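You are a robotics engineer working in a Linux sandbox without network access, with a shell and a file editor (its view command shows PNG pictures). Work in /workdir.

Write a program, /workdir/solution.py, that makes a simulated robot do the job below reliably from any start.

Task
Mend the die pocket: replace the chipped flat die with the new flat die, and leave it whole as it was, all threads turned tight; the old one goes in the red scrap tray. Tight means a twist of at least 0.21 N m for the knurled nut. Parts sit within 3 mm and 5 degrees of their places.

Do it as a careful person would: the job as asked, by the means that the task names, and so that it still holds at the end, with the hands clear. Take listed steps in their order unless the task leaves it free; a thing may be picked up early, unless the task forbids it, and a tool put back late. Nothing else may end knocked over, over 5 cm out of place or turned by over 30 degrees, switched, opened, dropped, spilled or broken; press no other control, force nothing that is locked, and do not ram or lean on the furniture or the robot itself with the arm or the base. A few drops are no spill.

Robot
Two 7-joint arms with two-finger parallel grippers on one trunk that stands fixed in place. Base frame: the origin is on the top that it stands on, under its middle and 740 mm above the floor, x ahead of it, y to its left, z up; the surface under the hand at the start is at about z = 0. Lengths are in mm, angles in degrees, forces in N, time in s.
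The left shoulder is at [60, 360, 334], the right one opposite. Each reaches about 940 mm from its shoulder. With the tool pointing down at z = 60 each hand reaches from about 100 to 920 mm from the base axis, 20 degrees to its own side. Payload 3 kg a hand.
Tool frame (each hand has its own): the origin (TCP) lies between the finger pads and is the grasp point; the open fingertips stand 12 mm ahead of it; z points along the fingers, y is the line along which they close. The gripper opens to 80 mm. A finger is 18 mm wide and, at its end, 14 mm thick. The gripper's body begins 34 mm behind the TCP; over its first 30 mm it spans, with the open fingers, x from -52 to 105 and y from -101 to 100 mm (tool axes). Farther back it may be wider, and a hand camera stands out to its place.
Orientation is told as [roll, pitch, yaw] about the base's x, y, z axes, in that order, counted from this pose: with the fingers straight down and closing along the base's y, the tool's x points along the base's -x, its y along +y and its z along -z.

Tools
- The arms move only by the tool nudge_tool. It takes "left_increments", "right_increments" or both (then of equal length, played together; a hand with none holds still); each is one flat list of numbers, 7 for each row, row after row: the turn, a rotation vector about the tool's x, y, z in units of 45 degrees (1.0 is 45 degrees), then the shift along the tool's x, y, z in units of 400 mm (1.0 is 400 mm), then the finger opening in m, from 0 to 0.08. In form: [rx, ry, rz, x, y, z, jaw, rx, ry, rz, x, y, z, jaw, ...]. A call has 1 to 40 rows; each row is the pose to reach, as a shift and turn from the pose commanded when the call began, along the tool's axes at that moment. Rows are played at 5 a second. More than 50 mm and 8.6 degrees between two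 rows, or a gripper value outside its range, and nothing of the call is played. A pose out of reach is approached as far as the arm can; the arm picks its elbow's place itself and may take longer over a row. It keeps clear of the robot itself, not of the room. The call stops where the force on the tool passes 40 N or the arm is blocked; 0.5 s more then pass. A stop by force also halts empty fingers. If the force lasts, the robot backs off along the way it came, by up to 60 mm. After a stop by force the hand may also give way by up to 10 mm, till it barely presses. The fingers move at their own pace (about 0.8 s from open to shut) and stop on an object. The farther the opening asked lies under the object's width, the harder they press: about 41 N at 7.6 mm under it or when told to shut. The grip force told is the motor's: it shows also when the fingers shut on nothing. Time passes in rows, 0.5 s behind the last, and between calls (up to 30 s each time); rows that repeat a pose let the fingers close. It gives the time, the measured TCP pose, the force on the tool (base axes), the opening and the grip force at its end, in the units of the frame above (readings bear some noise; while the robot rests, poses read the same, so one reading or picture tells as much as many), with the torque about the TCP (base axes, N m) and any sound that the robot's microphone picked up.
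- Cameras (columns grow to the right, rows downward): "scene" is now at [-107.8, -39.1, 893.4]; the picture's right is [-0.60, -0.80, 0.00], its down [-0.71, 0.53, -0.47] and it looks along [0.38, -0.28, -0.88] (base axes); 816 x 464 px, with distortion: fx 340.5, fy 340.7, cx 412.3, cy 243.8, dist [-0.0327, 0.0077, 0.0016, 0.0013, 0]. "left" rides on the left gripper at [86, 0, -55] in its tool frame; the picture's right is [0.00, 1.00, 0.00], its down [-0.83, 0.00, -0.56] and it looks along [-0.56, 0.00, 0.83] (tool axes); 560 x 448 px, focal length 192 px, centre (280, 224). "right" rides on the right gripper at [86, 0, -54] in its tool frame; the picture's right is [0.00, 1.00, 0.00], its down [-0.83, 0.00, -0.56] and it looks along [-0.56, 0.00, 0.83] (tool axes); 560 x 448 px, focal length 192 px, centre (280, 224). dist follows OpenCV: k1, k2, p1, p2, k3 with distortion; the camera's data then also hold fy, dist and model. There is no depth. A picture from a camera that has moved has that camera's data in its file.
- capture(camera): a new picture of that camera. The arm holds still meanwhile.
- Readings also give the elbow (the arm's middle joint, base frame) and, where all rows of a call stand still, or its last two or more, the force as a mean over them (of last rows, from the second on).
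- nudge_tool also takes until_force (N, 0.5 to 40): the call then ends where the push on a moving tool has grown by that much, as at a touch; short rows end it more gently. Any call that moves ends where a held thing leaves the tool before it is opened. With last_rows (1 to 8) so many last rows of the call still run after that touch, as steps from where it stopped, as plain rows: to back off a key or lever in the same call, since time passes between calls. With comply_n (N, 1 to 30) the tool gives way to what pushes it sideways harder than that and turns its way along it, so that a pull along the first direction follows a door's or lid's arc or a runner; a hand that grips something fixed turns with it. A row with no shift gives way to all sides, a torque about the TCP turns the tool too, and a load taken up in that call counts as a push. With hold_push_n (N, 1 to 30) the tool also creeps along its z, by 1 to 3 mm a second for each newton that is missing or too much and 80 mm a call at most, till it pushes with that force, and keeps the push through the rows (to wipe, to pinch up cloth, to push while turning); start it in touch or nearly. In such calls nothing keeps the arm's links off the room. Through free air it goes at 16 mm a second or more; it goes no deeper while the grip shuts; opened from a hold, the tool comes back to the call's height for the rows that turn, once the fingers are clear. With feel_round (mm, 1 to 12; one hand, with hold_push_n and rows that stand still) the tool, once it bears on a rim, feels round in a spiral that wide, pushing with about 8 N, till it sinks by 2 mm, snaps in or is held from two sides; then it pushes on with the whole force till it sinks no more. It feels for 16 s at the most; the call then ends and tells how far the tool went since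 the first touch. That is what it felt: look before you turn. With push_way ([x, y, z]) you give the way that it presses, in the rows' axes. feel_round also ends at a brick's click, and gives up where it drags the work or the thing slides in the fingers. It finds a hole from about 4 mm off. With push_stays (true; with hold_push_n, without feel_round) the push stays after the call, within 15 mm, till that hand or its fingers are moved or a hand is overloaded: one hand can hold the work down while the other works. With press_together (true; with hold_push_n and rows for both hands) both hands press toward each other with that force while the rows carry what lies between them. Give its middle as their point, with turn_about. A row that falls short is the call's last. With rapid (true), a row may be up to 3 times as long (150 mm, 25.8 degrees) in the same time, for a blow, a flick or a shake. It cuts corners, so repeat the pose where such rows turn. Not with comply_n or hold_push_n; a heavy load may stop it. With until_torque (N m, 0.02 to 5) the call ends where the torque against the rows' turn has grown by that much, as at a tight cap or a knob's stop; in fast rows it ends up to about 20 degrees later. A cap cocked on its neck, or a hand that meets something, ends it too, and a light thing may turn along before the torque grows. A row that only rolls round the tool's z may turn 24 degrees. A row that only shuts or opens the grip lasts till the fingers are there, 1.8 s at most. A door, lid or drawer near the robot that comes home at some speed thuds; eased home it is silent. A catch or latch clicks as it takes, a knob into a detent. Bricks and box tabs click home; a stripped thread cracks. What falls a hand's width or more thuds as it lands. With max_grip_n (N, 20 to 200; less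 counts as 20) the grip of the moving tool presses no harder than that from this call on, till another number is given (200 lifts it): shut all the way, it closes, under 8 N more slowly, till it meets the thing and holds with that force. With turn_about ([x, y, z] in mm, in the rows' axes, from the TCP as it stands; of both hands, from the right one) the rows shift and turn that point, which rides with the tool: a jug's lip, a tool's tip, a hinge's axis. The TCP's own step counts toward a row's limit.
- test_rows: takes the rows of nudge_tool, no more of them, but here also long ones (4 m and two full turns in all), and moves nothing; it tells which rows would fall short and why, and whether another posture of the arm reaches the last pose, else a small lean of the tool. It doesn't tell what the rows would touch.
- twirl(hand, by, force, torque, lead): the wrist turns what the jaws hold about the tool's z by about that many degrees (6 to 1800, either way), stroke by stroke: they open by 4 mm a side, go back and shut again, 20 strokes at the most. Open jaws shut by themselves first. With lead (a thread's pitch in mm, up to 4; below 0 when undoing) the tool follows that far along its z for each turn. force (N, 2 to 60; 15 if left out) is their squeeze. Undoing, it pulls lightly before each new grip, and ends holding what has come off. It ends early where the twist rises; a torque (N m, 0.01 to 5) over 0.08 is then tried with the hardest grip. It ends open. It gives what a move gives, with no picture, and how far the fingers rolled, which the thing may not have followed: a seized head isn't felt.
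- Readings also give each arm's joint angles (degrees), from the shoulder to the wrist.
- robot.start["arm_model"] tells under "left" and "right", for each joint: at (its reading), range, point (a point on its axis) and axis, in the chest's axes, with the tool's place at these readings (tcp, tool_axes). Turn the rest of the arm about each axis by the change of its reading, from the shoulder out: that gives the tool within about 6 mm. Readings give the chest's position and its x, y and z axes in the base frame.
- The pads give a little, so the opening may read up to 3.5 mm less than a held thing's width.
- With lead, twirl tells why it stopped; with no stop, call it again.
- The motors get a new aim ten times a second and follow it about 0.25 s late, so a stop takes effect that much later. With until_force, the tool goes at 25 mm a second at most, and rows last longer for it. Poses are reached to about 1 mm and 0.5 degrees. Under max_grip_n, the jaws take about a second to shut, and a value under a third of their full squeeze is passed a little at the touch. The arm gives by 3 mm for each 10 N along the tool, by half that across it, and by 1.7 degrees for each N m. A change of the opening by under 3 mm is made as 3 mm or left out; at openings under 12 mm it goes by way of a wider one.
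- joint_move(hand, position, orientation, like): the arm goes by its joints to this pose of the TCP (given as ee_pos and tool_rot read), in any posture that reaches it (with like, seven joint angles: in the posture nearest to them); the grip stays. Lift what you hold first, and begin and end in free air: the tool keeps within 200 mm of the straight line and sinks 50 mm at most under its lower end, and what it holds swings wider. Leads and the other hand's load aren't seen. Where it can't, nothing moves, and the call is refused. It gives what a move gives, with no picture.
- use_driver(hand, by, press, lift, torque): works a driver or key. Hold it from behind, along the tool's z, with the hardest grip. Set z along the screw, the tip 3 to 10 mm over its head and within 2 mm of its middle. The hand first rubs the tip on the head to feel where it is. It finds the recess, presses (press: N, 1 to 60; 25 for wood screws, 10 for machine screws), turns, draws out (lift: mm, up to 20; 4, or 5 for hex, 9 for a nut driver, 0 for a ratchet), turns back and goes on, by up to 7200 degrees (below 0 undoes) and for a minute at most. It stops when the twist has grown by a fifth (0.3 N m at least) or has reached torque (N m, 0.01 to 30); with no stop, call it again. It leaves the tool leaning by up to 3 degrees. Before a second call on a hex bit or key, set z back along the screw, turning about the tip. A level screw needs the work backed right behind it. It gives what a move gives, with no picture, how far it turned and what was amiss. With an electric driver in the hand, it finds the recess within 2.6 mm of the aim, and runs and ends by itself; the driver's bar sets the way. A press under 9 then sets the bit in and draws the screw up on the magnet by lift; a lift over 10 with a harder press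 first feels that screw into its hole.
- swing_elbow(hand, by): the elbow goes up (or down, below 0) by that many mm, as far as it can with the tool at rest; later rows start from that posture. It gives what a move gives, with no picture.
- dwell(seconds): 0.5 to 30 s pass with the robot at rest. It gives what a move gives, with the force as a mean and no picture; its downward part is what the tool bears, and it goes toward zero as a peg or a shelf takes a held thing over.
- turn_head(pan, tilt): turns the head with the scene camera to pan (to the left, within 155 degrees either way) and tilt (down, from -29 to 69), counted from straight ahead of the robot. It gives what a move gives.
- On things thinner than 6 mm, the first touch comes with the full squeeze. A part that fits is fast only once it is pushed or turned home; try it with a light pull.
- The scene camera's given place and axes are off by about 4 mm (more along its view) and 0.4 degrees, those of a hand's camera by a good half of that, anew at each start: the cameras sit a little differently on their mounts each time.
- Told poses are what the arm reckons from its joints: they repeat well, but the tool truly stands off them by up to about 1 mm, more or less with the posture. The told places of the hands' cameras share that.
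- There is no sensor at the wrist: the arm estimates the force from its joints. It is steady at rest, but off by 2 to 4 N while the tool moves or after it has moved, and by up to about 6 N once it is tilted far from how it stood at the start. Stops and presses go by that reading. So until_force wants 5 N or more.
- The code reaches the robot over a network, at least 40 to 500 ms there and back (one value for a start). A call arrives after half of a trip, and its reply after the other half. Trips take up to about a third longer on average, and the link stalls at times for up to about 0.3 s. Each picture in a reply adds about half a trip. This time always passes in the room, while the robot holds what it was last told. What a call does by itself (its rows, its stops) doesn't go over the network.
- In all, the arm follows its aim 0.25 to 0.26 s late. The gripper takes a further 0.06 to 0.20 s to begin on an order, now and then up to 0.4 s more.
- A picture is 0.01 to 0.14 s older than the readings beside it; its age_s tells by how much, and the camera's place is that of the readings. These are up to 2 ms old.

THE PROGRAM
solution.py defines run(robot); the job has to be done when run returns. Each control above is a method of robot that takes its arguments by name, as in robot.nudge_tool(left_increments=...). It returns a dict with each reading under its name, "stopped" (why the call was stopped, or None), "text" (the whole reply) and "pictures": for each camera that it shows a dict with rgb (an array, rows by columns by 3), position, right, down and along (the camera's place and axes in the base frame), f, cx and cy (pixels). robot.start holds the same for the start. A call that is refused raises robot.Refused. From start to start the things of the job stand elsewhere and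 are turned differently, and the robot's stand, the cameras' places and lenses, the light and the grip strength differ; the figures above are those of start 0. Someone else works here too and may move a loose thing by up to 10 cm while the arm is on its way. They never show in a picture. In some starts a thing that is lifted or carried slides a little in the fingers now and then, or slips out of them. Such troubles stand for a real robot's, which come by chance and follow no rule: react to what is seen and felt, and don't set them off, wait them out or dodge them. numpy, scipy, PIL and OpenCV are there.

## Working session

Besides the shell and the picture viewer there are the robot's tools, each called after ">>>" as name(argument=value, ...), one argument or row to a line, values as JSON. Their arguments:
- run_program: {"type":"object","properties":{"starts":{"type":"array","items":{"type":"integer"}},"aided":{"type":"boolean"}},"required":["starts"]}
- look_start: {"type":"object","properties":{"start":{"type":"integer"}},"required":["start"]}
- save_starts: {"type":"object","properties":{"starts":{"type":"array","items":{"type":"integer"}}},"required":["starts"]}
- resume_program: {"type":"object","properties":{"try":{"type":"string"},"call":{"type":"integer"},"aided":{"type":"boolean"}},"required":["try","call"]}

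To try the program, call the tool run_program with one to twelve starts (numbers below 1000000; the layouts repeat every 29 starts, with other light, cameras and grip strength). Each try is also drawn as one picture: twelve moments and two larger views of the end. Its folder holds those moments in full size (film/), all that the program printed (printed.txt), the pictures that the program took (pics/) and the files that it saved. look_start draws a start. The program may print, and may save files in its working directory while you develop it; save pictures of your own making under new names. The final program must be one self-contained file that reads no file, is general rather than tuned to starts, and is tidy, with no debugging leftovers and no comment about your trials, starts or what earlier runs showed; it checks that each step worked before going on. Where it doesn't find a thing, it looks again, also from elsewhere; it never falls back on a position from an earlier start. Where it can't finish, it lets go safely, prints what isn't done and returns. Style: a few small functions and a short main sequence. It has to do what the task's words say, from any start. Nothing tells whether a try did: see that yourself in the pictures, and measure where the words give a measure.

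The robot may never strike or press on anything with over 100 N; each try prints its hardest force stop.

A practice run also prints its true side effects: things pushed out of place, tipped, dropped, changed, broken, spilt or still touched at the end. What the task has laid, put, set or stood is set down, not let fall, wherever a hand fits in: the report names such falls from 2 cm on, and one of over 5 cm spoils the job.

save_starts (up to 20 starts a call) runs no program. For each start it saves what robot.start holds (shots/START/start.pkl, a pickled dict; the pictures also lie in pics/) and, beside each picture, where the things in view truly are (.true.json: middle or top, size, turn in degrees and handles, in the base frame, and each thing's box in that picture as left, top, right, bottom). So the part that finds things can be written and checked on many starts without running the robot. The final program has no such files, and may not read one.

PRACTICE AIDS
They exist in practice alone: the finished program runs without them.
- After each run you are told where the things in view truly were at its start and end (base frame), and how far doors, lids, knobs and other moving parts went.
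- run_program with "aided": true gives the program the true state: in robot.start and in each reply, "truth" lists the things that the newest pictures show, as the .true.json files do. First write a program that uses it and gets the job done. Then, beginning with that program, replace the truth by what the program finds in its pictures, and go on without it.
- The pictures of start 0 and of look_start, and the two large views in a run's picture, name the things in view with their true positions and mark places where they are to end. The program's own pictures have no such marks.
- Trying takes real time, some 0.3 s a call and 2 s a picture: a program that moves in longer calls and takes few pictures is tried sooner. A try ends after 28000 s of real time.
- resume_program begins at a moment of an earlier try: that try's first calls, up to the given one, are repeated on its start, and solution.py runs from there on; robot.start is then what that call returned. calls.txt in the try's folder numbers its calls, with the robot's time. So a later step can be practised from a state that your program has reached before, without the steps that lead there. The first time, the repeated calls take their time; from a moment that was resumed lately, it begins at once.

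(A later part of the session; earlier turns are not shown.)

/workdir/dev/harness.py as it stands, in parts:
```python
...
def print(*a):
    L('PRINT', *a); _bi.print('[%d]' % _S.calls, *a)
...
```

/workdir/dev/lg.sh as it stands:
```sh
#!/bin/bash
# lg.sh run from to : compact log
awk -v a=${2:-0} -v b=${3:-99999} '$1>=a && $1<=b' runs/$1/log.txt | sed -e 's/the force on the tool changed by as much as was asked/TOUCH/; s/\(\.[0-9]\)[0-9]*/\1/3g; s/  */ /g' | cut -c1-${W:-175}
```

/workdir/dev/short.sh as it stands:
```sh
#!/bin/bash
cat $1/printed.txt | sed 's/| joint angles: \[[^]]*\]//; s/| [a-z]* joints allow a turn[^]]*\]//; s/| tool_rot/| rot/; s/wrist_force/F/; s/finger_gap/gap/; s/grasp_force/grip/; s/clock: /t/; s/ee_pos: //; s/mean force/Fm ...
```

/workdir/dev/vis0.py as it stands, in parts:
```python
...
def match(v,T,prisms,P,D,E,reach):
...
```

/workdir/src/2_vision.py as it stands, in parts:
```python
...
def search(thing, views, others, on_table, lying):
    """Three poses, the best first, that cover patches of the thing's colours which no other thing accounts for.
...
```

```bash
cd /workdir; cat > dev/ev.sh <<'EOF'
#!/bin/bash
# ev.sh run from to : log without tests, level travel and all but the best of each batch of fits
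W=${W:-215} /workdir/dev/lg.sh $1 $2 $3 | grep -v 'test:' | python3 -c "
import sys,re
best=None
def flush():
    global best
    if best: print(best[1],end='')
    best=None
for l in sys.stdin:
    m=re.match(r'\s*(\d+) \d+ fit (.*?) views (\[.*?\]) q ([\d.]+)',l)
    if m:
        key=m.group(2)+m.group(3); q=float(m.group(4))
        if best and best[2]!=key: flush()
        if not best or q>best[0]: best=(q,l,key)
        continue
    flush()
    if re.search(r'move . \d+ (\{.until_force.: 10\} )?\[[-\d.]+, [-\d.]+, (1[278]\d|2[34]\d|39\d|40\d)\.',l) and 'stopped' not in l and 'reach' not in l: continue
    print(re.sub(r'\{.until_force.: (\d+)\}',r'uf\1',l).replace('; the commanded pose','|'),end='')
flush()"
EOF
chmod +x dev/ev.sh; dev/ev.sh 032_start61 250 345
```

```text
 250 328 move r 1 [393.1, -156.9, 105.2] [-0.1, 0.2, 52.3] F [-1.1, 1.7, 0.0] Mz 0.0 gap 42.7 0.1 
 251 330 move r 2 uf10 [392.6, -158.0, 63.6] [0.0, 0.2, 51.9] F [-0.3, 1.5, 0.4] Mz -0.1 gap 42.7 0.0 
 252 330 fit clamp views [29] q 0.98 (392.8 -157.5 56.0 | 52.2 0.0 -0.0) moved [0.1 0.1 0. ] ERR [0.8 0.5 0. ] yaw 0.2 tilt 0 
 252 330 LIFT clamp 26.4
 253 331 move r 2 [392.6, -158.2, 63.7] [0.0, 0.2, 51.8] F [-0.1, 1.4, 0.6] Mz -0.1 gap 25.7 46.4 
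 254 334 move r 2 uf13 [392.5, -158.6, 106.3] [-0.1, 0.2, 51.8] F [-1.3, 1.4, -1.2] Mz -0.3 gap 25.7 45.8 
 255 334 fit clamp views [30] q 0.92 (393.4 -157.6 98.2 | 52.1 -0.8 -0.1) moved [ 0.7 0.6 -0.5] ERR [ 1.4 1.4 -0.8] yaw 0.1 tilt 0 hold (1.4 -0.1 -8.0 | 0.3 -1.0 -0.0)
 255 334 PUT clamp Goal(host=None, seats=[])
 260 343 move r 2 uf10 [220.8, 210.0, 57.0] [0.2, 0.2, -179.7] F [0.0, -0.1, -0.2] Mz 0.0 gap 25.7 46.1 
 261 343 fit clamp views [31] q 0.92 (218.5 210.1 48.2 | -179.4 -1.5 0.2) moved [-1. 0. -0.8] ERR [-2.5 0.1 -0.8] yaw 0.6 tilt 0 hold (2.4 -0.1 -8.8 | 0.3 -1.7 -0.0)
 262 344 move r 1 [222.0, 209.8, 57.2] [0.2, 0.2, 179.8] F [-0.2, 0.8, 0.0] Mz 0.0 gap 25.7 46.0 
 263 347 move r 8 uf6 [223.1, 210.1, 13.9] [0.0, 0.5, -179.9] F [-1.0, 0.7, 2.5] Mz 0.0 gap 25.7 46.6 
 264 348 move r 2 [222.7, 210.0, 12.7] [0.0, 1.0, -179.9] F [-0.8, 1.7, -0.4] Mz -0.0 gap 35.8 0.0 stopped in row 1 (right hand): the force on the tool passed its limit at 40 N (the readings are from after the stop)
 264 348 PRINT Trying again: stopped in row 1 (right hand): the force on the tool passed its limit at 40 N (the readings are from after the stop)| is now the measured one.
 264 348 BACK_OFF clamp
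 265 349 move r 2 [222.9, 209.9, 12.7] [0.0, 1.0, -179.9] F [-0.9, 2.3, -0.6] Mz -0.0 gap 43.7 0.2 
 266 350 move r 2 [222.7, 209.4, 53.9] [0.0, 1.0, -179.9] F [0.2, 1.6, -0.7] Mz -0.3 gap 43.7 0.2 
 267 350 fit clamp views [32] q 0.97 (222.6 210.1 6.0 | -179.8 0.0 -0.0) moved [2.6 0.1 0. ] ERR [-0.4 0.1 0. ] yaw 0.2 tilt 0 
 267 350 CHOOSE_GRIP chipped die scrap tray
 269 350 APPROACH chipped die (351.8 -156.7 46.0 | 142.2 0.0 0.0) 36.0
 273 357 move r 1 uf10 [352.4, -156.9, 88.3] [0.5, -0.2, 142.3] F [-0.2, 1.5, 1.0] Mz -0.0 gap 35.8 0.0 
 274 357 fit die pocket views [33] q 0.85 (356.3 -150.8 8.0 | -37.9 0.0 0.0) moved [0.3 0.6 0. ] ERR [ 0.3 0.2 -0. ] yaw 0.1 tilt 0 
 274 357 fit chipped die views [33] q 0.81 (352.6 -155.7 33.0 | -38.0 0.0 0.0) moved [0.4 0.4 0. ] ERR [ 0.6 0.3 -0. ] yaw -0.0 tilt 0 
 275 358 move r 1 [352.3, -155.6, 88.3] [-0.2, -0.2, 141.8] F [0.0, 1.7, 0.2] Mz -0.0 gap 35.8 0.1 
 276 361 move r 2 uf10 [352.5, -155.6, 45.8] [0.2, 0.1, 141.8] F [-0.6, 1.2, -0.5] Mz -0.1 gap 35.8 0.0 
 277 361 fit chipped die views [34] q 0.79 (352.1 -155.4 33.0 | -38.1 0.0 0.0) moved [-0.5 0.3 0. ] ERR [ 0.1 0.6 -0. ] yaw -0.1 tilt 0 
 278 361 LIFT chipped die 20.00000000000001
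 279 362 move r 2 [352.2, -155.6, 45.4] [0.2, 0.1, 141.8] F [-0.1, 1.3, 0.1] Mz -0.0 gap 19.9 45.9 
 280 364 move r 2 uf13 [352.8, -155.4, 76.4] [0.2, 0.1, 141.8] F [-0.6, 1.3, 0.6] Mz -0.3 gap 0.0 35.2 stopped in row 2 (right hand): the held thing left the tool| is now the measur
 280 364 PRINT Trying again: the chipped die slipped out of the fingers.
 280 364 BACK_OFF chipped die
 281 366 move r 2 [352.8, -155.5, 76.3] [0.2, 0.1, 141.8] F [-0.6, 1.2, 0.6] Mz -0.3 gap 28.1 0.1 
 282 367 move r 2 [352.7, -155.2, 118.1] [0.2, 0.1, 141.8] F [-1.0, 2.4, -1.6] Mz -0.3 gap 28.1 0.0 
 283 367 fit chipped die views [36] q 0.86 (352.5 -156.1 33.0 | -38.3 0.0 0.0) moved [ 0.4 -0.7 0. ] ERR [ 0.5 -0.1 -0. ] yaw -0.3 tilt 0 
 283 367 CHOOSE_GRIP chipped die scrap tray
 285 367 APPROACH chipped die (352.5 -156.1 46.0 | 141.7 0.0 0.0) 36.0
 288 371 move r 1 uf10 [352.6, -156.2, 87.8] [-0.1, 0.1, 141.8] F [-0.6, 1.3, 0.4] Mz 0.0 gap 36.0 0.0 
 289 371 fit die pocket views [37] q 0.83 (356.3 -150.9 8.0 | -37.9 0.0 0.0) moved [-0. -0.1 0. ] ERR [ 0.3 0.1 -0. ] yaw 0.1 tilt 0 
 289 371 fit chipped die views [37] q 0.92 (352.2 -156.2 33.0 | -38.3 0.0 -0.0) moved [-0.2 0. 0. ] ERR [ 0.2 -0.2 -0. ] yaw -0.3 tilt 0 
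 290 372 move r 1 [352.5, -156.1, 87.6] [-0.1, 0.0, 141.8] F [-0.4, 0.9, 0.7] Mz 0.0 gap 36.0 0.0 
 291 374 move r 2 uf10 [351.8, -156.4, 46.5] [-0.1, 0.0, 141.8] F [-0.1, 1.1, 1.3] Mz 0.0 gap 36.0 0.0 
 292 374 fit chipped die views [38] q 0.78 (352.0 -156.0 33.0 | -38.1 0.0 0.0) moved [-0.2 0.2 0. ] ERR [ 0. 0. -0.] yaw -0.1 tilt 0 
 292 374 LIFT chipped die 20.00000000000001
 293 376 move r 2 [351.8, -156.3, 46.3] [0.0, 0.0, 141.8] F [0.0, 2.0, 1.2] Mz 0.0 gap 19.9 45.9 
 294 379 move r 2 uf13 [351.3, -155.6, 88.4] [-0.1, 0.0, 141.8] F [-1.3, 2.5, -4.8] Mz -0.0 gap 19.9 46.2 
 295 379 fit chipped die views [39] q 0.88 (351.1 -155.7 74.9 | -37.9 0.2 0.0) moved [-0.1 -0.1 -0. ] ERR [-0.9 0.3 -0.1] yaw 0.1 tilt 0 hold (0.1 0.2 -13.5 | -179.7 0.2 -0.1)
 295 379 PUT chipped die scrap tray
 300 387 move r 2 uf10 [350.6, 130.2, 76.2] [0.2, 0.1, 89.8] F [-0.1, 0.9, -4.6] Mz -0.1 gap 19.9 46.5 
 301 387 fit chipped die views [40] q 0.96 (350.4 130.5 62.4 | -89.9 0.4 -0.3) moved [ 0.1 0.2 -0.2] ERR [-0.6 0.5 -0.6] yaw 0.1 tilt 0 hold (0.3 0.1 -13.8 | -179.7 0.5 -0.1)
 301 387 fit scrap tray views [40] q 0.62 (349.6 130.4 13.0 | -89.8 0.0 0.0) moved [-0.3 0. 0. ] ERR [-0.4 0.4 0. ] yaw 0.2 tilt 0 
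 302 388 move r 1 [349.5, 130.1, 77.0] [-0.4, 0.6, 89.9] F [-0.4, 0.8, -4.0] Mz -0.1 gap 19.9 45.8 
 303 392 move r 8 uf6 [349.5, 130.5, 34.5] [-0.3, 0.2, 89.9] F [-0.3, 1.4, -3.9] Mz 0.0 gap 19.9 46.3 stopped in row 8 (right hand): TOUCH| now lies on the row's line, as far along 
 304 393 move r 2 [349.6, 130.8, 34.6] [-0.2, 0.5, 89.9] F [-1.2, 1.5, 0.6] Mz -0.0 gap 29.9 0.1 
 305 394 move r 2 [349.6, 130.6, 76.9] [-0.2, 0.4, 89.9] F [-0.4, 2.4, -0.2] Mz -0.2 gap 29.9 0.0 
 306 394 fit scrap tray views [41] q 0.52 (349.1 130.3 13.0 | -89.8 0.0 0.0) moved [-0.4 -0.1 0. ] ERR [-0.9 0.3 -0. ] yaw 0.2 tilt 0 
 306 394 fit chipped die views [41] q 0.78 (349.6 129.8 21.0 | -89.9 0.0 0.0) moved [ 0.4 -0.5 0. ] ERR [-0.4 -0.2 -0. ] yaw 0.1 tilt 0 
 306 394 CHOOSE_GRIP new die die pocket
 308 394 APPROACH new die (149.5 -94.1 30.0 | 87.2 0.0 0.0) 36.0
 312 402 move r 2 uf10 [149.2, -94.2, 72.1] [0.1, 0.2, 87.1] F [0.6, 1.8, 0.2] Mz 0.0 gap 35.9 0.0 
 313 402 fit new die views [42] q 0.78 (149.4 -93.8 17.0 | 87.7 0.0 -0.0) moved [-0.1 0.3 0. ] ERR [-0.6 0.2 0. ] yaw 0.7 tilt 0 
 314 403 move r 1 [149.3, -94.2, 72.1] [0.1, 0.2, 87.6] F [0.7, 2.0, 0.0] Mz 0.0 gap 35.9 0.1 
 315 406 move r 2 uf10 [149.7, -93.4, 30.2] [-0.3, -0.2, 87.9] F [-0.9, 1.3, 0.9] Mz 0.1 gap 35.9 0.0 
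 316 406 fit new die views [43] q 0.77 (149.5 -93.6 17.0 | 87.8 0.0 0.0) moved [0.1 0.2 0. ] ERR [-0.5 0.4 0. ] yaw 0.8 tilt 0 
 316 406 LIFT new die 20.0
 317 407 move r 2 [149.6, -93.6, 30.0] [-0.2, -0.2, 87.9] F [-2.2, 0.5, 1.5] Mz 0.1 gap 19.9 45.8 
 318 410 move r 2 uf13 [149.0, -93.3, 72.0] [-0.3, -0.2, 87.9] F [-2.0, 1.3, -5.7] Mz -0.1 gap 19.9 45.4 
 319 410 fit new die views [44] q 0.79 (149.1 -92.9 59.0 | 88.0 -0.9 -0.0) moved [0. 0.6 0.2] ERR [0.1 0.1 0. ] yaw 0.0 tilt 0 hold (0.4 -0.0 -13.0 | 0.1 -0.7 0.3)
 319 410 PUT new die die pocket
 323 414 move r 18 [229.2, -83.3, 124.3] [-0.1, 0.3, 48.2] F [-0.9, 1.6, -0.9] Mz -0.1 gap 0.0 35.6 stopped in row 6 (right hand): the held thing left the tool| is now the measured one
 323 414 PRINT Trying again: the new die slipped out of the fingers.
 323 414 BACK_OFF new die
 325 416 fit new die views [45] q 0.00 (149.5 -93.6 17.0 | 87.8 -0.0 180.0) moved [0. 0. 0.] ERR [-80.5 -5.6 7. ] yaw 26.8 tilt 90 
 325 416 FIND new die [229.6 -83.4]
 341 430 fit new die views [46, 47, 48, 49] q 0.83 (229.8 -87.3 10.0 | 61.4 -0.0 90.0) moved [-0.8 0. 0. ] ERR [-0.2 0.7 0. ] yaw 0.4 tilt 90 
 341 430 CHOOSE_GRIP new die die pocket
 343 430 APPROACH new die (229.8 -87.3 16.0 | 61.4 -10.0 -0.0) 50.0
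```

```bash
cd /workdir; dev/ev.sh 032_start61 343 626 | grep -v 'move r 1 \|move l 1 ' | cut -c1-190
```

```text
 343 430 APPROACH new die (229.8 -87.3 16.0 | 61.4 -10.0 -0.0) 50.0
 346 444 move r 2 uf10 [229.9, -86.8, 58.2] [0.0, -9.7, 61.4] F [-0.6, 2.3, -0.4] Mz 0.0 gap 50.0 0.1 
 347 444 fit new die views [50] q 0.78 (229.8 -87.8 10.0 | 61.2 0.0 90.0) moved [-0.1 -0.6 0. ] ERR [-0.2 0.2 0. ] yaw 0.2 tilt 90 
 349 448 move r 2 uf10 [230.0, -87.8, 15.7] [0.2, -10.2, 61.3] F [-0.9, 1.1, 0.4] Mz 0.0 gap 50.0 0.0 
 350 448 fit new die views [51] q 0.68 (229.9 -88.1 10.0 | 61.4 -0.0 90.0) moved [ 0.1 -0.2 0. ] ERR [-0.1 -0.1 0. ] yaw 0.4 tilt 90 
 350 448 LIFT new die 34.00000000000001
 351 450 move r 2 [229.9, -87.8, 15.9] [0.2, -10.2, 61.3] F [0.2, 1.6, 1.4] Mz -0.0 gap 33.9 45.8 
 352 452 move r 2 uf13 [229.5, -88.2, 58.1] [0.2, -10.1, 61.3] F [-1.5, 0.9, -5.0] Mz -0.2 gap 33.9 46.3 
 353 452 fit new die views [52] q 0.81 (229.9 -87.9 52.6 | 61.4 -0.7 90.0) moved [0.5 0.6 0.2] ERR [-0.1 0.1 0.6] yaw 0.4 tilt 90 hold (-0.5 -0.2 -5.5 | 0.1 9.4 89.8)
 353 452 PUT new die die pocket
 358 460 move r 2 uf10 [430.5, 300.4, 58.3] [-0.3, -10.2, 60.0] F [-1.2, 1.6, -3.7] Mz -0.0 gap 33.9 46.5 
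 359 460 fit new die views [53] q 0.90 (431.7 302.1 52.0 | 60.1 -1.2 89.4) moved [ 0.7 1.5 -0.8] ERR [0.7 1.1 0. ] yaw 0.1 tilt 90 hold (1.0 -0.1 -6.6 | 0.1 9.0 89.8)
 361 464 move r 8 uf6 [429.4, 299.5, 16.2] [0.2, -10.1, 59.9] F [-0.2, 0.7, 1.1] Mz 0.0 gap 33.9 46.6 
 362 466 move r 2 [429.1, 299.0, 16.1] [0.2, -10.2, 59.9] F [0.2, 0.8, 0.2] Mz -0.0 gap 43.9 0.0 
 363 467 move r 2 [428.9, 298.8, 55.4] [0.0, -9.7, 60.0] F [-0.2, 1.0, -1.1] Mz -0.2 gap 43.9 0.1 
 364 467 fit new die views [54] q 0.65 (428.8 298.8 10.0 | 59.9 -0.0 90.0) moved [-1.2 -1.2 0. ] ERR [-0.2 -0.2 0. ] yaw -0.1 tilt 90 
 364 467 CHOOSE_GRIP new die die pocket
 366 467 APPROACH new die (428.8 298.8 16.0 | 59.9 0.0 0.0) 50.0
 370 474 move r 2 uf10 [428.7, 299.5, 58.2] [0.3, -0.2, 59.8] F [-1.4, 0.4, 0.3] Mz 0.0 gap 49.9 0.1 
 371 474 fit new die views [55] q 0.84 (429.1 299.3 10.0 | 60.0 0.0 90.0) moved [0.3 0.4 0. ] ERR [0.1 0.3 0. ] yaw 0.0 tilt 90 
 373 477 move r 2 uf10 [428.6, 299.1, 15.4] [-0.1, -0.2, 60.1] F [0.3, 1.4, 1.4] Mz -0.1 gap 49.9 0.1 
 374 477 fit new die views [56] q 0.62 (428.9 298.9 10.0 | 59.9 -0.0 90.0) moved [-0.2 -0.3 0. ] ERR [-0.1 -0.1 0. ] yaw -0.1 tilt 90 
 374 477 LIFT new die 34.00000000000001
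 375 479 move r 2 [428.6, 299.2, 15.6] [-0.1, -0.2, 60.1] F [-0.9, 0.0, -0.1] Mz -0.1 gap 33.9 46.0 
 376 481 move r 2 uf13 [429.1, 298.8, 57.0] [-0.1, -0.2, 60.1] F [-1.3, 1.3, -5.4] Mz -0.2 gap 33.9 45.7 
 377 481 fit new die views [57] q 0.92 (430.0 300.2 50.8 | 60.0 -1.2 90.0) moved [ 0.9 1.4 -0.8] ERR [ 1. 1.2 -0.2] yaw -0.0 tilt 90 hold (1.6 -0.0 -6.2 | -0.1 -1.0 90.1)
 377 481 PUT new die die pocket
 381 486 move r 2 uf10 [428.8, 299.4, 59.7] [-0.1, -0.2, 60.1] F [-0.6, 0.8, -4.7] Mz 0.0 gap 33.9 46.2 
 382 486 fit new die views [58] q 0.93 (429.7 300.9 53.5 | 60.0 -1.3 89.9) moved [ 0. 0.1 -0. ] ERR [ 0.7 0.9 -0.5] yaw 0.0 tilt 90 hold (1.7 -0.1 -6.3 | -0.1 -1.1 90.0)
 384 491 move r 8 uf6 [429.5, 298.9, 15.6] [-0.1, -0.2, 59.6] F [-2.3, 0.0, -0.3] Mz -0.0 gap 33.9 46.4 
 385 493 move r 2 [429.4, 298.8, 15.7] [-0.1, -0.2, 59.6] F [-0.9, 1.0, 0.5] Mz -0.1 gap 43.9 0.0 
 386 494 move r 2 [429.1, 298.8, 56.9] [-0.3, 0.0, 59.6] F [0.1, 2.3, -1.2] Mz -0.3 gap 43.9 0.1 
 387 494 fit new die views [59] q 0.77 (430.0 299.4 10.0 | 59.6 -0.0 90.0) moved [ 0. -0.6 0. ] ERR [0. 0.4 0. ] yaw -0.4 tilt 90 
 387 494 CHOOSE_GRIP new die die pocket
 389 494 APPROACH new die (430.0 299.4 16.0 | -120.4 0.0 -0.0) 50.0
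 393 505 move r 2 uf10 [429.7, 299.5, 58.2] [0.1, 0.0, -120.3] F [-0.2, 1.6, 0.6] Mz 0.0 gap 49.9 0.1 
 394 505 fit new die views [60] q 0.79 (429.6 299.6 10.0 | 59.9 -0.0 90.0) moved [-0.4 0.1 0. ] ERR [-0.4 0.6 0. ] yaw -0.1 tilt 90 
 396 509 move r 2 uf10 [430.3, 299.2, 15.8] [0.0, 0.0, -120.3] F [-1.6, 0.7, 1.0] Mz -0.0 gap 49.9 0.0 
 397 509 fit new die views [61] q 0.62 (430.0 299.3 10.0 | 59.9 -0.0 90.0) moved [ 0.4 -0.3 0. ] ERR [0. 0.3 0. ] yaw -0.1 tilt 90 
 397 509 LIFT new die 34.00000000000001
 398 510 move r 2 [430.1, 299.4, 15.9] [0.0, 0.0, -119.9] F [-0.2, -0.1, 0.2] Mz -0.0 gap 33.9 45.9 
 399 513 move r 2 uf13 [429.9, 299.0, 57.7] [0.0, 0.0, -119.8] F [-1.0, 0.8, -5.3] Mz -0.3 gap 33.9 45.9 
 400 513 fit new die views [62] q 0.72 (429.6 298.7 52.3 | 60.3 0.7 90.0) moved [-0.3 -0.2 0.4] ERR [-0.4 -0.3 0.3] yaw 0.3 tilt 90 hold (0.4 -0.1 -5.4 | -179.9 0.7 90.0)
 400 513 PUT new die die pocket
 404 518 move r 2 uf10 [430.7, 301.1, 58.1] [0.0, 0.0, -120.3] F [-0.9, 0.4, -4.3] Mz 0.0 gap 33.9 45.5 
 405 518 fit new die views [63] q 0.69 (430.1 300.4 52.3 | 59.8 1.0 90.0) moved [-0.3 -0.4 -0.4] ERR [-0.9 -0.6 -0.7] yaw 0.8 tilt 90 hold (0.9 -0.2 -5.8 | -179.9 1.0 90.0)
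 407 522 move r 8 uf6 [431.1, 300.1, 19.0] [-0.1, 0.1, -119.8] F [-0.7, 1.7, -1.1] Mz -0.0 gap 33.9 45.6 stopped in row 6 (right hand): TOUCH| now lies on the row's line, as far alo
 408 522 fit new die views [64] q 0.78 (430.8 299.7 10.6 | 60.4 0.7 90.1) moved [ 0.3 0.3 -2.6] ERR [-0.2 -0.3 0.6] yaw 0.4 tilt 90 hold (0.5 -0.1 -8.4 | -179.8 0.8 90.0)
 409 523 move r 2 [431.0, 300.2, 19.1] [-0.1, 0.1, -119.8] F [0.5, 1.3, 0.2] Mz -0.1 gap 43.9 0.1 
 410 524 move r 2 [430.4, 300.3, 61.0] [-0.1, 0.2, -119.8] F [-0.4, 1.9, -0.2] Mz -0.1 gap 43.9 0.1 
 411 524 fit new die views [65] q 0.82 (430.4 300.2 10.0 | 60.5 0.0 90.0) moved [0.4 0.2 0. ] ERR [-0.6 0.2 0. ] yaw 0.5 tilt 90 
 411 524 CHOOSE_GRIP new die die pocket
 414 524 APPROACH new die (430.4 300.2 16.0 | -119.5 0.0 0.0) 50.0
 417 530 move r 2 uf10 [430.6, 300.8, 58.4] [-0.1, 0.1, -119.8] F [-1.0, 2.0, -0.1] Mz 0.0 gap 49.9 0.1 
 418 530 fit new die views [66] q 0.87 (430.5 300.2 10.0 | 60.7 0.0 90.0) moved [0.1 0. 0. ] ERR [-0.5 0.2 0. ] yaw 0.6 tilt 90 
 420 534 move r 2 uf10 [430.7, 300.1, 15.6] [0.1, -0.4, -119.3] F [-1.0, 0.2, 0.6] Mz 0.1 gap 49.9 0.1 
 421 534 fit new die views [67] q 0.68 (430.7 300.0 10.0 | 60.4 -0.0 90.0) moved [ 0.2 -0.2 0. ] ERR [-0.3 0. 0. ] yaw 0.4 tilt 90 
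 421 534 LIFT new die 34.00000000000001
 422 535 move r 2 [430.6, 300.1, 15.7] [0.1, -0.3, -119.4] F [-0.8, 1.0, 0.4] Mz 0.1 gap 33.9 45.5 
 423 538 move r 2 uf13 [430.6, 299.9, 56.8] [0.1, -0.4, -119.3] F [-0.4, 1.6, -5.6] Mz -0.2 gap 33.9 45.7 
 424 538 fit new die views [68] q 0.67 (430.4 299.9 51.8 | 60.5 0.7 90.0) moved [-0.1 0. 0.6] ERR [0.4 0.9 0.8] yaw 0.5 tilt 90 hold (0.1 -0.1 -5.0 | 179.8 0.3 90.1)
 424 538 PUT new die die pocket
 432 551 move r 3 uf10 [339.9, -299.5, 57.2] [0.0, -0.2, 149.9] F [-0.4, 1.5, -4.6] Mz 0.0 gap 33.9 46.2 
 433 551 fit new die views [69] q 0.75 (339.8 -299.4 51.8 | -30.2 0.4 90.1) moved [-0.1 -0. -0.4] ERR [-0.2 0.6 -0.2] yaw -0.2 tilt 90 hold (0.1 -0.1 -5.4 | 179.9 0.2 90.1)
 435 555 move r 8 uf6 [340.0, -300.1, 15.5] [0.0, -0.2, 149.9] F [0.1, 0.9, -5.3] Mz -0.1 gap 33.9 45.9 stopped in row 7 (right hand): TOUCH| now lies on the row's line, as far alon
 436 556 move r 2 [340.0, -300.1, 15.5] [0.0, -0.2, 149.9] F [-0.1, 0.5, -0.5] Mz -0.1 gap 43.9 0.0 
 437 557 move r 2 [339.7, -301.0, 57.2] [0.0, -0.2, 149.9] F [-0.7, 0.3, -0.5] Mz -0.2 gap 43.9 0.0 
 438 557 fit new die views [70] q 0.80 (340.2 -300.3 10.0 | -30.0 0.0 90.0) moved [ 0.2 -0.3 0. ] ERR [ 0.2 -0.3 0. ] yaw -0.0 tilt 90 
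 438 557 CHOOSE_GRIP new die die pocket
 440 557 APPROACH new die (340.2 -300.3 16.0 | -30.0 0.0 -0.0) 50.0
 444 570 move r 3 uf10 [340.2, -300.2, 57.9] [0.0, 0.3, -30.0] F [-0.6, 0.3, 0.7] Mz -0.0 gap 49.9 0.0 
 445 570 fit new die views [71] q 0.79 (339.9 -300.0 10.0 | -30.2 -0.0 90.0) moved [-0.3 0.4 0. ] ERR [-0.1 0. 0. ] yaw -0.2 tilt 90 
 447 574 move r 2 uf10 [339.6, -299.9, 16.4] [0.2, -0.2, -30.4] F [-1.6, 0.9, -0.4] Mz -0.0 gap 49.9 0.0 
 448 574 fit new die views [72] q 0.67 (339.6 -299.9 10.0 | -29.9 0.0 90.0) moved [-0.2 0.1 0. ] ERR [-0.4 0.1 0. ] yaw 0.1 tilt 90 
 448 574 LIFT new die 34.00000000000001
 449 575 move r 2 [339.4, -299.8, 16.3] [0.2, -0.2, -30.5] F [-1.8, 0.5, 0.5] Mz 0.0 gap 33.9 46.2 
 450 578 move r 2 uf13 [340.4, -299.6, 58.1] [0.2, -0.1, -30.4] F [-1.4, 0.7, -5.2] Mz -0.2 gap 33.9 46.1 
 451 578 fit new die views [73] q 0.66 (342.5 -300.8 50.4 | -30.0 -1.2 90.0) moved [ 2. -1.2 -1.3] ERR [ 1.5 -0.8 -1.6] yaw 0.0 tilt 90 hold (2.4 -0.0 -7.7 | 0.4 -1.1 89.8)
 451 578 PUT new die die pocket
 458 588 move r 2 uf10 [427.4, 298.7, 60.7] [-0.1, -0.1, 30.1] F [-2.1, 0.7, -4.6] Mz 0.0 gap 33.9 45.8 
 459 588 fit new die views [74] q 0.83 (428.9 299.5 53.6 | 30.2 -0.9 89.7) moved [-0.6 -0.4 0.6] ERR [ 0.9 0.5 -0.4] yaw 0.2 tilt 90 hold (1.7 -0.1 -7.1 | 0.1 -0.8 89.8)
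 461 593 move r 8 uf6 [428.7, 300.2, 16.4] [0.1, -0.3, 30.1] F [-2.4, 0.8, 0.0] Mz -0.0 gap 33.9 45.8 
 462 594 move r 2 [428.7, 299.3, 14.6] [0.1, -0.3, 30.1] F [-0.5, 1.9, -0.1] Mz -0.0 gap 43.9 0.1 
 463 595 move r 2 [428.6, 299.7, 57.1] [0.2, -0.3, 30.1] F [-0.8, 1.4, 0.3] Mz -0.1 gap 43.9 0.1 
 464 595 fit new die views [75] q 0.83 (429.2 299.9 10.0 | 30.1 -0.0 90.0) moved [-0.8 -0.1 0. ] ERR [ 0.2 -0.1 0. ] yaw 0.1 tilt 90 
 464 595 CHOOSE_GRIP new die die pocket
 466 595 APPROACH new die (429.2 299.9 16.0 | 30.1 0.0 -0.0) 50.0
 469 601 move r 2 uf10 [429.7, 299.8, 58.2] [0.1, -0.3, 30.1] F [-1.2, 2.1, -0.3] Mz -0.0 gap 49.9 0.0 
 470 601 fit new die views [76] q 0.84 (429.2 300.3 10.0 | 30.2 -0.0 90.0) moved [-0. 0.4 0. ] ERR [0.2 0.3 0. ] yaw 0.2 tilt 90 
 472 605 move r 2 uf10 [429.3, 300.7, 16.5] [-0.2, 0.3, 29.9] F [-0.7, 1.0, 0.1] Mz 0.0 gap 49.9 0.0 
 473 605 fit new die views [77] q 0.68 (429.1 300.1 10.0 | 29.9 -0.0 90.0) moved [-0.1 -0.2 0. ] ERR [0.1 0.1 0. ] yaw -0.1 tilt 90 
 473 605 LIFT new die 34.00000000000001
 474 607 move r 2 [429.6, 300.3, 16.6] [0.2, 0.0, 29.9] F [0.1, 1.5, 1.0] Mz 0.0 gap 33.9 45.9 
 475 609 move r 2 uf13 [429.2, 300.6, 57.9] [-0.1, 0.1, 30.0] F [0.2, 0.2, -5.2] Mz -0.2 gap 33.9 45.7 
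 476 609 fit new die views [78] q 0.92 (429.7 300.9 50.7 | 29.9 -0.8 90.1) moved [ 0.9 0.5 -0.7] ERR [ 0.7 0.9 -1.3] yaw -0.1 tilt 90 hold (0.6 -0.0 -7.2 | -0.1 -0.9 90.2)
 476 609 PUT new die die pocket
 479 611 move r 2 [428.9, 301.0, 126.1] [-0.1, 0.1, 30.0] F [-0.1, 0.3, -0.2] Mz -0.0 gap 0.0 33.4 stopped in row 2 (right hand): the held thing left the tool| is now the measured one
 479 611 PRINT Trying again: the new die slipped out of the fingers.
 479 611 BACK_OFF new die
 481 612 fit new die views [79] q 0.64 (419.6 304.4 10.0 | 31.9 -0.0 90.0) moved [-9.5 4.3 0. ] ERR [5.6 3.4 0. ] yaw -0.1 tilt 90 
 481 612 FIND new die [428.9 301. ]
 497 626 fit new die views [80, 81, 82, 83] q 0.70 (413.8 300.9 10.0 | 32.0 -0.0 90.0) moved [-15.3 0.8 0. ] ERR [-0.2 -0.1 0. ] yaw -0.0 tilt 90 
 497 626 CHOOSE_GRIP new die die pocket
 499 626 APPROACH new die (413.8 300.9 16.0 | -148.0 0.0 0.0) 50.0
 502 633 move r 2 uf10 [413.9, 300.8, 58.1] [0.0, -0.1, -148.2] F [-0.7, 0.4, 0.3] Mz -0.0 gap 50.0 0.1 
 503 633 fit new die views [84] q 0.88 (413.7 301.1 10.0 | 31.7 -0.0 90.0) moved [-0.1 0.2 0. ] ERR [-0.3 0.1 0. ] yaw -0.3 tilt 90 
 505 637 move r 2 uf10 [414.0, 301.8, 15.6] [0.0, -0.1, -148.2] F [-1.2, 0.2, 0.9] Mz 0.1 gap 50.0 0.0 
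 506 637 fit new die views [85] q 0.72 (413.9 300.9 10.0 | 31.9 -0.0 90.0) moved [ 0.2 -0.2 0. ] ERR [-0.1 -0.1 0. ] yaw -0.1 tilt 90 
 506 637 LIFT new die 34.00000000000001
 507 638 move r 2 [413.9, 301.5, 15.9] [-0.3, 0.0, -148.2] F [-0.6, 1.5, 0.7] Mz 0.1 gap 33.9 45.8 
 508 641 move r 2 uf13 [414.0, 301.1, 57.9] [-0.1, 0.0, -148.2] F [-1.6, 1.6, -5.1] Mz -0.2 gap 33.9 46.6 
 509 641 fit new die views [86] q 0.71 (412.7 300.0 51.7 | 31.8 1.0 90.1) moved [-0.8 -0.8 -0.6] ERR [-1.3 -1. -0.3] yaw -0.2 tilt 90 hold (1.7 0.3 -6.2 | 180.0 1.0 90.0)
 509 641 PUT new die die pocket
 517 653 move r 2 uf10 [341.4, -300.3, 58.7] [-0.1, 0.1, 150.2] F [-0.7, 0.5, -3.6] Mz 0.0 gap 33.9 45.7 
 518 653 fit new die views [87] q 0.65 (340.7 -299.9 53.1 | -29.7 0.5 90.1) moved [ 0.8 -0.2 0.6] ERR [-0.3 0.1 0.1] yaw 0.3 tilt 90 hold (0.8 0.1 -5.6 | -179.9 0.6 90.0)
 520 657 move r 8 uf6 [340.5, -300.8, 16.1] [0.1, -0.3, 150.2] F [0.2, 1.9, -4.3] Mz -0.0 gap 33.9 46.0 stopped in row 7 (right hand): TOUCH| now lies on the row's line, as far alon
 521 658 move r 2 [340.4, -300.7, 16.0] [0.1, -0.4, 150.1] F [-0.2, 2.3, 0.4] Mz -0.0 gap 43.9 0.2 
 522 659 move r 2 [340.5, -300.8, 57.6] [0.0, -0.4, 150.1] F [-0.2, 1.1, 0.3] Mz -0.1 gap 43.9 0.1 
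 523 659 fit new die views [88] q 0.92 (339.9 -300.4 10.0 | -29.7 0.0 90.0) moved [-0.1 -0.4 0. ] ERR [-0.1 0.6 0. ] yaw 0.3 tilt 90 
 523 659 CHOOSE_GRIP new die die pocket
 525 659 APPROACH new die (339.9 -300.4 16.0 | -29.7 0.0 0.0) 50.0
 529 671 move r 3 uf10 [340.3, -300.4, 58.4] [0.1, -0.3, -29.7] F [-0.9, 1.8, -0.5] Mz -0.0 gap 49.9 0.1 
 530 671 fit new die views [89] q 0.78 (339.3 -300.2 10.0 | -29.7 0.0 90.0) moved [-0.6 0.3 0. ] ERR [-0.7 0.8 0. ] yaw 0.3 tilt 90 
 532 675 move r 2 uf10 [339.4, -299.6, 15.2] [-0.1, 0.2, -29.7] F [0.5, 0.3, 1.4] Mz 0.0 gap 49.9 0.0 
 533 675 fit new die views [90] q 0.60 (339.8 -300.0 10.0 | -29.4 0.0 90.0) moved [0.6 0.1 0. ] ERR [-0.2 1. 0. ] yaw 0.6 tilt 90 
 533 675 LIFT new die 34.00000000000001
 534 676 move r 2 [339.0, -299.7, 15.3] [0.0, -0.1, -29.6] F [0.8, 1.0, 0.8] Mz 0.0 gap 33.9 45.7 
 535 679 move r 2 uf13 [339.2, -300.2, 57.6] [0.0, -0.1, -29.6] F [-0.1, 1.9, -4.7] Mz -0.1 gap 33.9 46.1 
 536 679 fit new die views [91] q 0.64 (341.7 -301.6 51.2 | -29.4 -1.3 90.1) moved [ 1.9 -1.1 -1.2] ERR [ 1.7 -0.6 -0.8] yaw 0.6 tilt 90 hold (2.8 0.0 -6.4 | 0.2 -1.2 90.1)
 536 679 PUT new die die pocket
 543 689 move r 2 uf10 [426.8, 298.5, 58.9] [0.1, 0.1, 29.9] F [-0.8, -0.4, -3.1] Mz 0.0 gap 33.9 45.6 
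 544 689 fit new die views [92] q 0.86 (429.3 299.8 52.6 | 29.9 -1.1 90.2) moved [ 0. -0.1 0.1] ERR [ 1.3 0.8 -0.4] yaw -0.1 tilt 90 hold (2.8 -0.1 -6.3 | -0.0 -1.2 90.1)
 546 694 move r 8 uf6 [427.0, 299.5, 15.6] [0.1, -0.1, 30.4] F [-0.3, 0.2, 0.1] Mz 0.0 gap 33.9 45.5 
 547 695 move r 2 [427.1, 298.7, 14.8] [-0.3, 0.3, 30.1] F [-1.0, -0.1, 0.1] Mz -0.0 gap 43.9 0.0 
 548 696 move r 2 [426.8, 298.6, 56.6] [-0.2, 0.3, 30.1] F [-1.0, 1.3, 0.5] Mz -0.2 gap 43.9 0.0 
 549 696 fit new die views [93] q 0.78 (428.1 300.1 10.0 | 29.9 -0.0 90.0) moved [-1.9 0.1 0. ] ERR [0.1 0.1 0. ] yaw -0.1 tilt 90 
 549 696 CHOOSE_GRIP new die die pocket
 556 696 APPROACH new die (428.1 300.1 16.0 | 29.9 0.0 0.0) 50.0
 559 702 move r 2 uf10 [428.3, 299.6, 58.3] [0.1, 0.1, 30.2] F [-0.7, 2.2, -0.5] Mz 0.0 gap 49.9 0.0 
 560 702 fit new die views [94] q 0.74 (427.9 300.1 10.0 | 30.0 -0.0 90.0) moved [-0.2 -0. 0. ] ERR [-0.1 0.1 0. ] yaw -0.0 tilt 90 
 562 706 move r 2 uf10 [427.8, 299.7, 16.0] [0.1, 0.1, 29.7] F [-1.4, 0.5, 1.0] Mz 0.0 gap 49.9 0.0 
 563 706 fit new die views [95] q 0.64 (428.0 299.9 10.0 | 29.7 -0.0 90.0) moved [ 0.1 -0.2 0. ] ERR [ 0. -0.1 0. ] yaw -0.3 tilt 90 
 563 706 LIFT new die 34.00000000000001
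 564 707 move r 2 [427.5, 299.6, 16.1] [0.1, 0.1, 29.7] F [-2.1, 0.0, 0.1] Mz 0.0 gap 33.9 46.2 
 565 710 move r 2 uf13 [427.5, 300.0, 57.9] [0.1, 0.1, 29.7] F [-1.6, 0.7, -5.4] Mz -0.1 gap 33.9 45.7 
 566 710 fit new die views [96] q 0.94 (429.0 300.8 51.1 | 29.5 -1.0 90.0) moved [ 1.3 0.7 -0.8] ERR [ 1. 0.8 -0.9] yaw -0.5 tilt 90 hold (1.8 -0.0 -6.8 | -0.2 -1.1 89.9)
 566 710 PUT new die die pocket
 573 722 move r 3 uf10 [339.3, -297.6, 59.6] [0.0, 0.0, -59.9] F [0.1, 1.4, -4.1] Mz -0.0 gap 33.8 46.4 
 574 722 fit new die views [97] q 0.75 (339.8 -298.8 48.8 | -60.2 -1.4 89.9) moved [-0.4 0.3 -4. ] ERR [ 0.8 -0.8 -0.2] yaw -0.2 tilt 90 hold (1.3 -0.2 -10.8 | -0.3 -1.4 89.9)
 576 726 move r 8 uf6 [340.0, -298.3, 20.6] [0.3, 0.4, -59.9] F [-1.1, 0.8, -2.4] Mz 0.1 gap 33.8 46.4 stopped in row 8 (right hand): TOUCH| now lies on the row's line, as far along
 577 728 move r 2 [340.0, -298.3, 20.5] [0.3, 0.4, -59.9] F [-1.0, 0.5, 0.9] Mz 0.1 gap 43.8 0.0 
 578 728 move r 2 [340.2, -299.2, 62.3] [0.2, 0.4, -60.0] F [-1.2, 0.5, 0.3] Mz -0.4 gap 43.8 0.1 
 579 728 fit new die views [98] q 0.84 (340.3 -298.9 10.0 | -59.8 -0.0 90.0) moved [0.3 1.1 0. ] ERR [0.3 0.1 0. ] yaw 0.2 tilt 90 
 579 728 CHOOSE_GRIP new die die pocket
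 581 728 APPROACH new die (343.8 -305.0 16.0 | -59.8 45.0 -0.0) 50.0
 585 736 move r 2 uf10 [343.0, -305.1, 57.6] [-0.4, 45.0, -60.0] F [0.3, 2.3, -1.1] Mz -0.0 gap 49.8 0.1 
 586 736 fit new die views [99] q 0.90 (340.5 -299.5 10.0 | -60.3 -0.0 90.0) moved [ 0.2 -0.5 0. ] ERR [ 0.5 -0.5 0. ] yaw -0.3 tilt 90 
 588 740 move r 2 uf10 [344.5, -305.8, 16.2] [0.2, 45.1, -60.1] F [-1.0, 2.1, 0.0] Mz 0.1 gap 49.8 0.1 
 589 740 fit new die views [100] q 0.91 (340.6 -299.6 10.0 | -60.0 -0.0 90.0) moved [ 0.1 -0.2 0. ] ERR [ 0.6 -0.6 0. ] yaw -0.0 tilt 90 
 589 740 LIFT new die 34.00000000000001
 590 741 move r 2 [344.4, -305.7, 16.2] [0.1, 45.1, -60.1] F [-1.2, 2.2, 0.3] Mz 0.0 gap 33.9 46.2 
 591 744 move r 2 uf13 [344.4, -305.4, 58.1] [0.2, 45.0, -60.1] F [0.2, 3.0, -7.5] Mz -0.1 gap 33.9 45.9 
 592 744 fit new die views [101] q 0.96 (340.5 -298.5 49.2 | -59.9 0.8 90.0) moved [-0.3 0.6 -2.7] ERR [ 0.5 0.5 -2.8] yaw 0.1 tilt 90 hold (0.7 0.0 -11.9 | 0.5 -44.2 89.5)
 592 744 PUT new die die pocket
 599 757 fit new die views [102] q 0.79 (339.0 -299.1 85.9 | 154.7 -83.8 85.7) moved [-1.2 0.7 -1. ] ERR [-4. 1.9 -1.1] yaw -140.3 tilt 90 hold (1.0 -0.0 -13.6 | 0.4 -38.7 89.6)
 601 762 move r 8 uf6 [349.6, -304.9, 52.9] [0.1, -50.3, 149.7] F [0.5, 3.2, -4.2] Mz 0.1 gap 33.9 45.6 stopped in row 8 (right hand): TOUCH| now lies on the row's line, as far alon
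 602 763 move r 2 [349.6, -304.9, 52.9] [0.1, -50.3, 149.7] F [0.3, 3.3, -0.1] Mz 0.1 gap 43.9 0.0 
 603 764 move r 2 [350.1, -305.2, 95.5] [0.2, -50.2, 149.6] F [0.3, 2.6, -0.7] Mz -0.3 gap 43.9 0.0 
 604 764 fit new die views [103] q 0.68 (340.3 -299.2 45.0 | -119.7 -90.0 0.0) moved [0.3 0.8 0. ] ERR [ 0.3 -0.2 0. ] yaw 22.5 tilt 90 
 604 764 CHOOSE_GRIP new die die pocket
 606 764 APPROACH new die (340.3 -299.2 66.0 | 60.3 45.0 -0.0) 36.0
 611 774 fit new die views [104] q 0.52 (341.1 -297.1 45.0 | -119.5 -90.0 0.0) moved [0.8 2.1 0. ] ERR [1.1 1.9 0. ] yaw 22.6 tilt 90 
 613 777 move r 2 uf10 [341.0, -297.4, 65.8] [-0.1, 45.0, 60.2] F [0.8, 1.5, 2.2] Mz 0.0 gap 35.9 0.0 
 614 777 fit new die views [105] q 0.39 (341.2 -296.8 45.0 | -118.5 -90.0 0.0) moved [0.2 0.3 0. ] ERR [1.2 2.2 0. ] yaw 23.6 tilt 90 
 614 777 PRINT Trying again: the new die is not between the fingers.
 614 777 BACK_OFF new die
 615 778 move r 2 [341.0, -297.3, 65.8] [-0.1, 45.0, 60.2] F [0.7, 1.6, 2.2] Mz 0.0 gap 43.9 0.1 
 616 779 move r 2 [341.4, -296.4, 107.3] [0.0, 44.8, 60.3] F [0.0, -0.3, 0.8] Mz -0.3 gap 43.9 0.0 
 617 779 fit new die views [106] q 0.68 (340.7 -297.6 45.0 | -119.0 -90.0 0.0) moved [-0.4 -0.4 0. ] ERR [0.7 1.4 0. ] yaw 23.1 tilt 90 
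 617 779 CHOOSE_GRIP new die die pocket
 619 779 APPROACH new die (340.7 -297.6 66.0 | 61.0 45.0 -0.0) 36.0
 623 783 fit new die views [107] q 0.63 (341.2 -297.1 45.0 | -118.7 -90.0 0.0) moved [0.5 0.5 0. ] ERR [1.2 1.9 0. ] yaw 23.5 tilt 90 
 625 786 move r 2 uf10 [340.6, -296.7, 65.6] [-0.1, 45.0, 61.5] F [-0.6, 0.5, 1.8] Mz 0.1 gap 35.9 0.2 
 626 786 fit new die views [108] q 0.32 (342.1 -296.6 45.0 | -119.7 -90.0 0.0) moved [0.9 0.4 0. ] ERR [2.1 2.4 0. ] yaw 22.5 tilt 90 
 626 786 PRINT Trying again: the new die is not between the fingers.
 626 786 BACK_OFF new die
```

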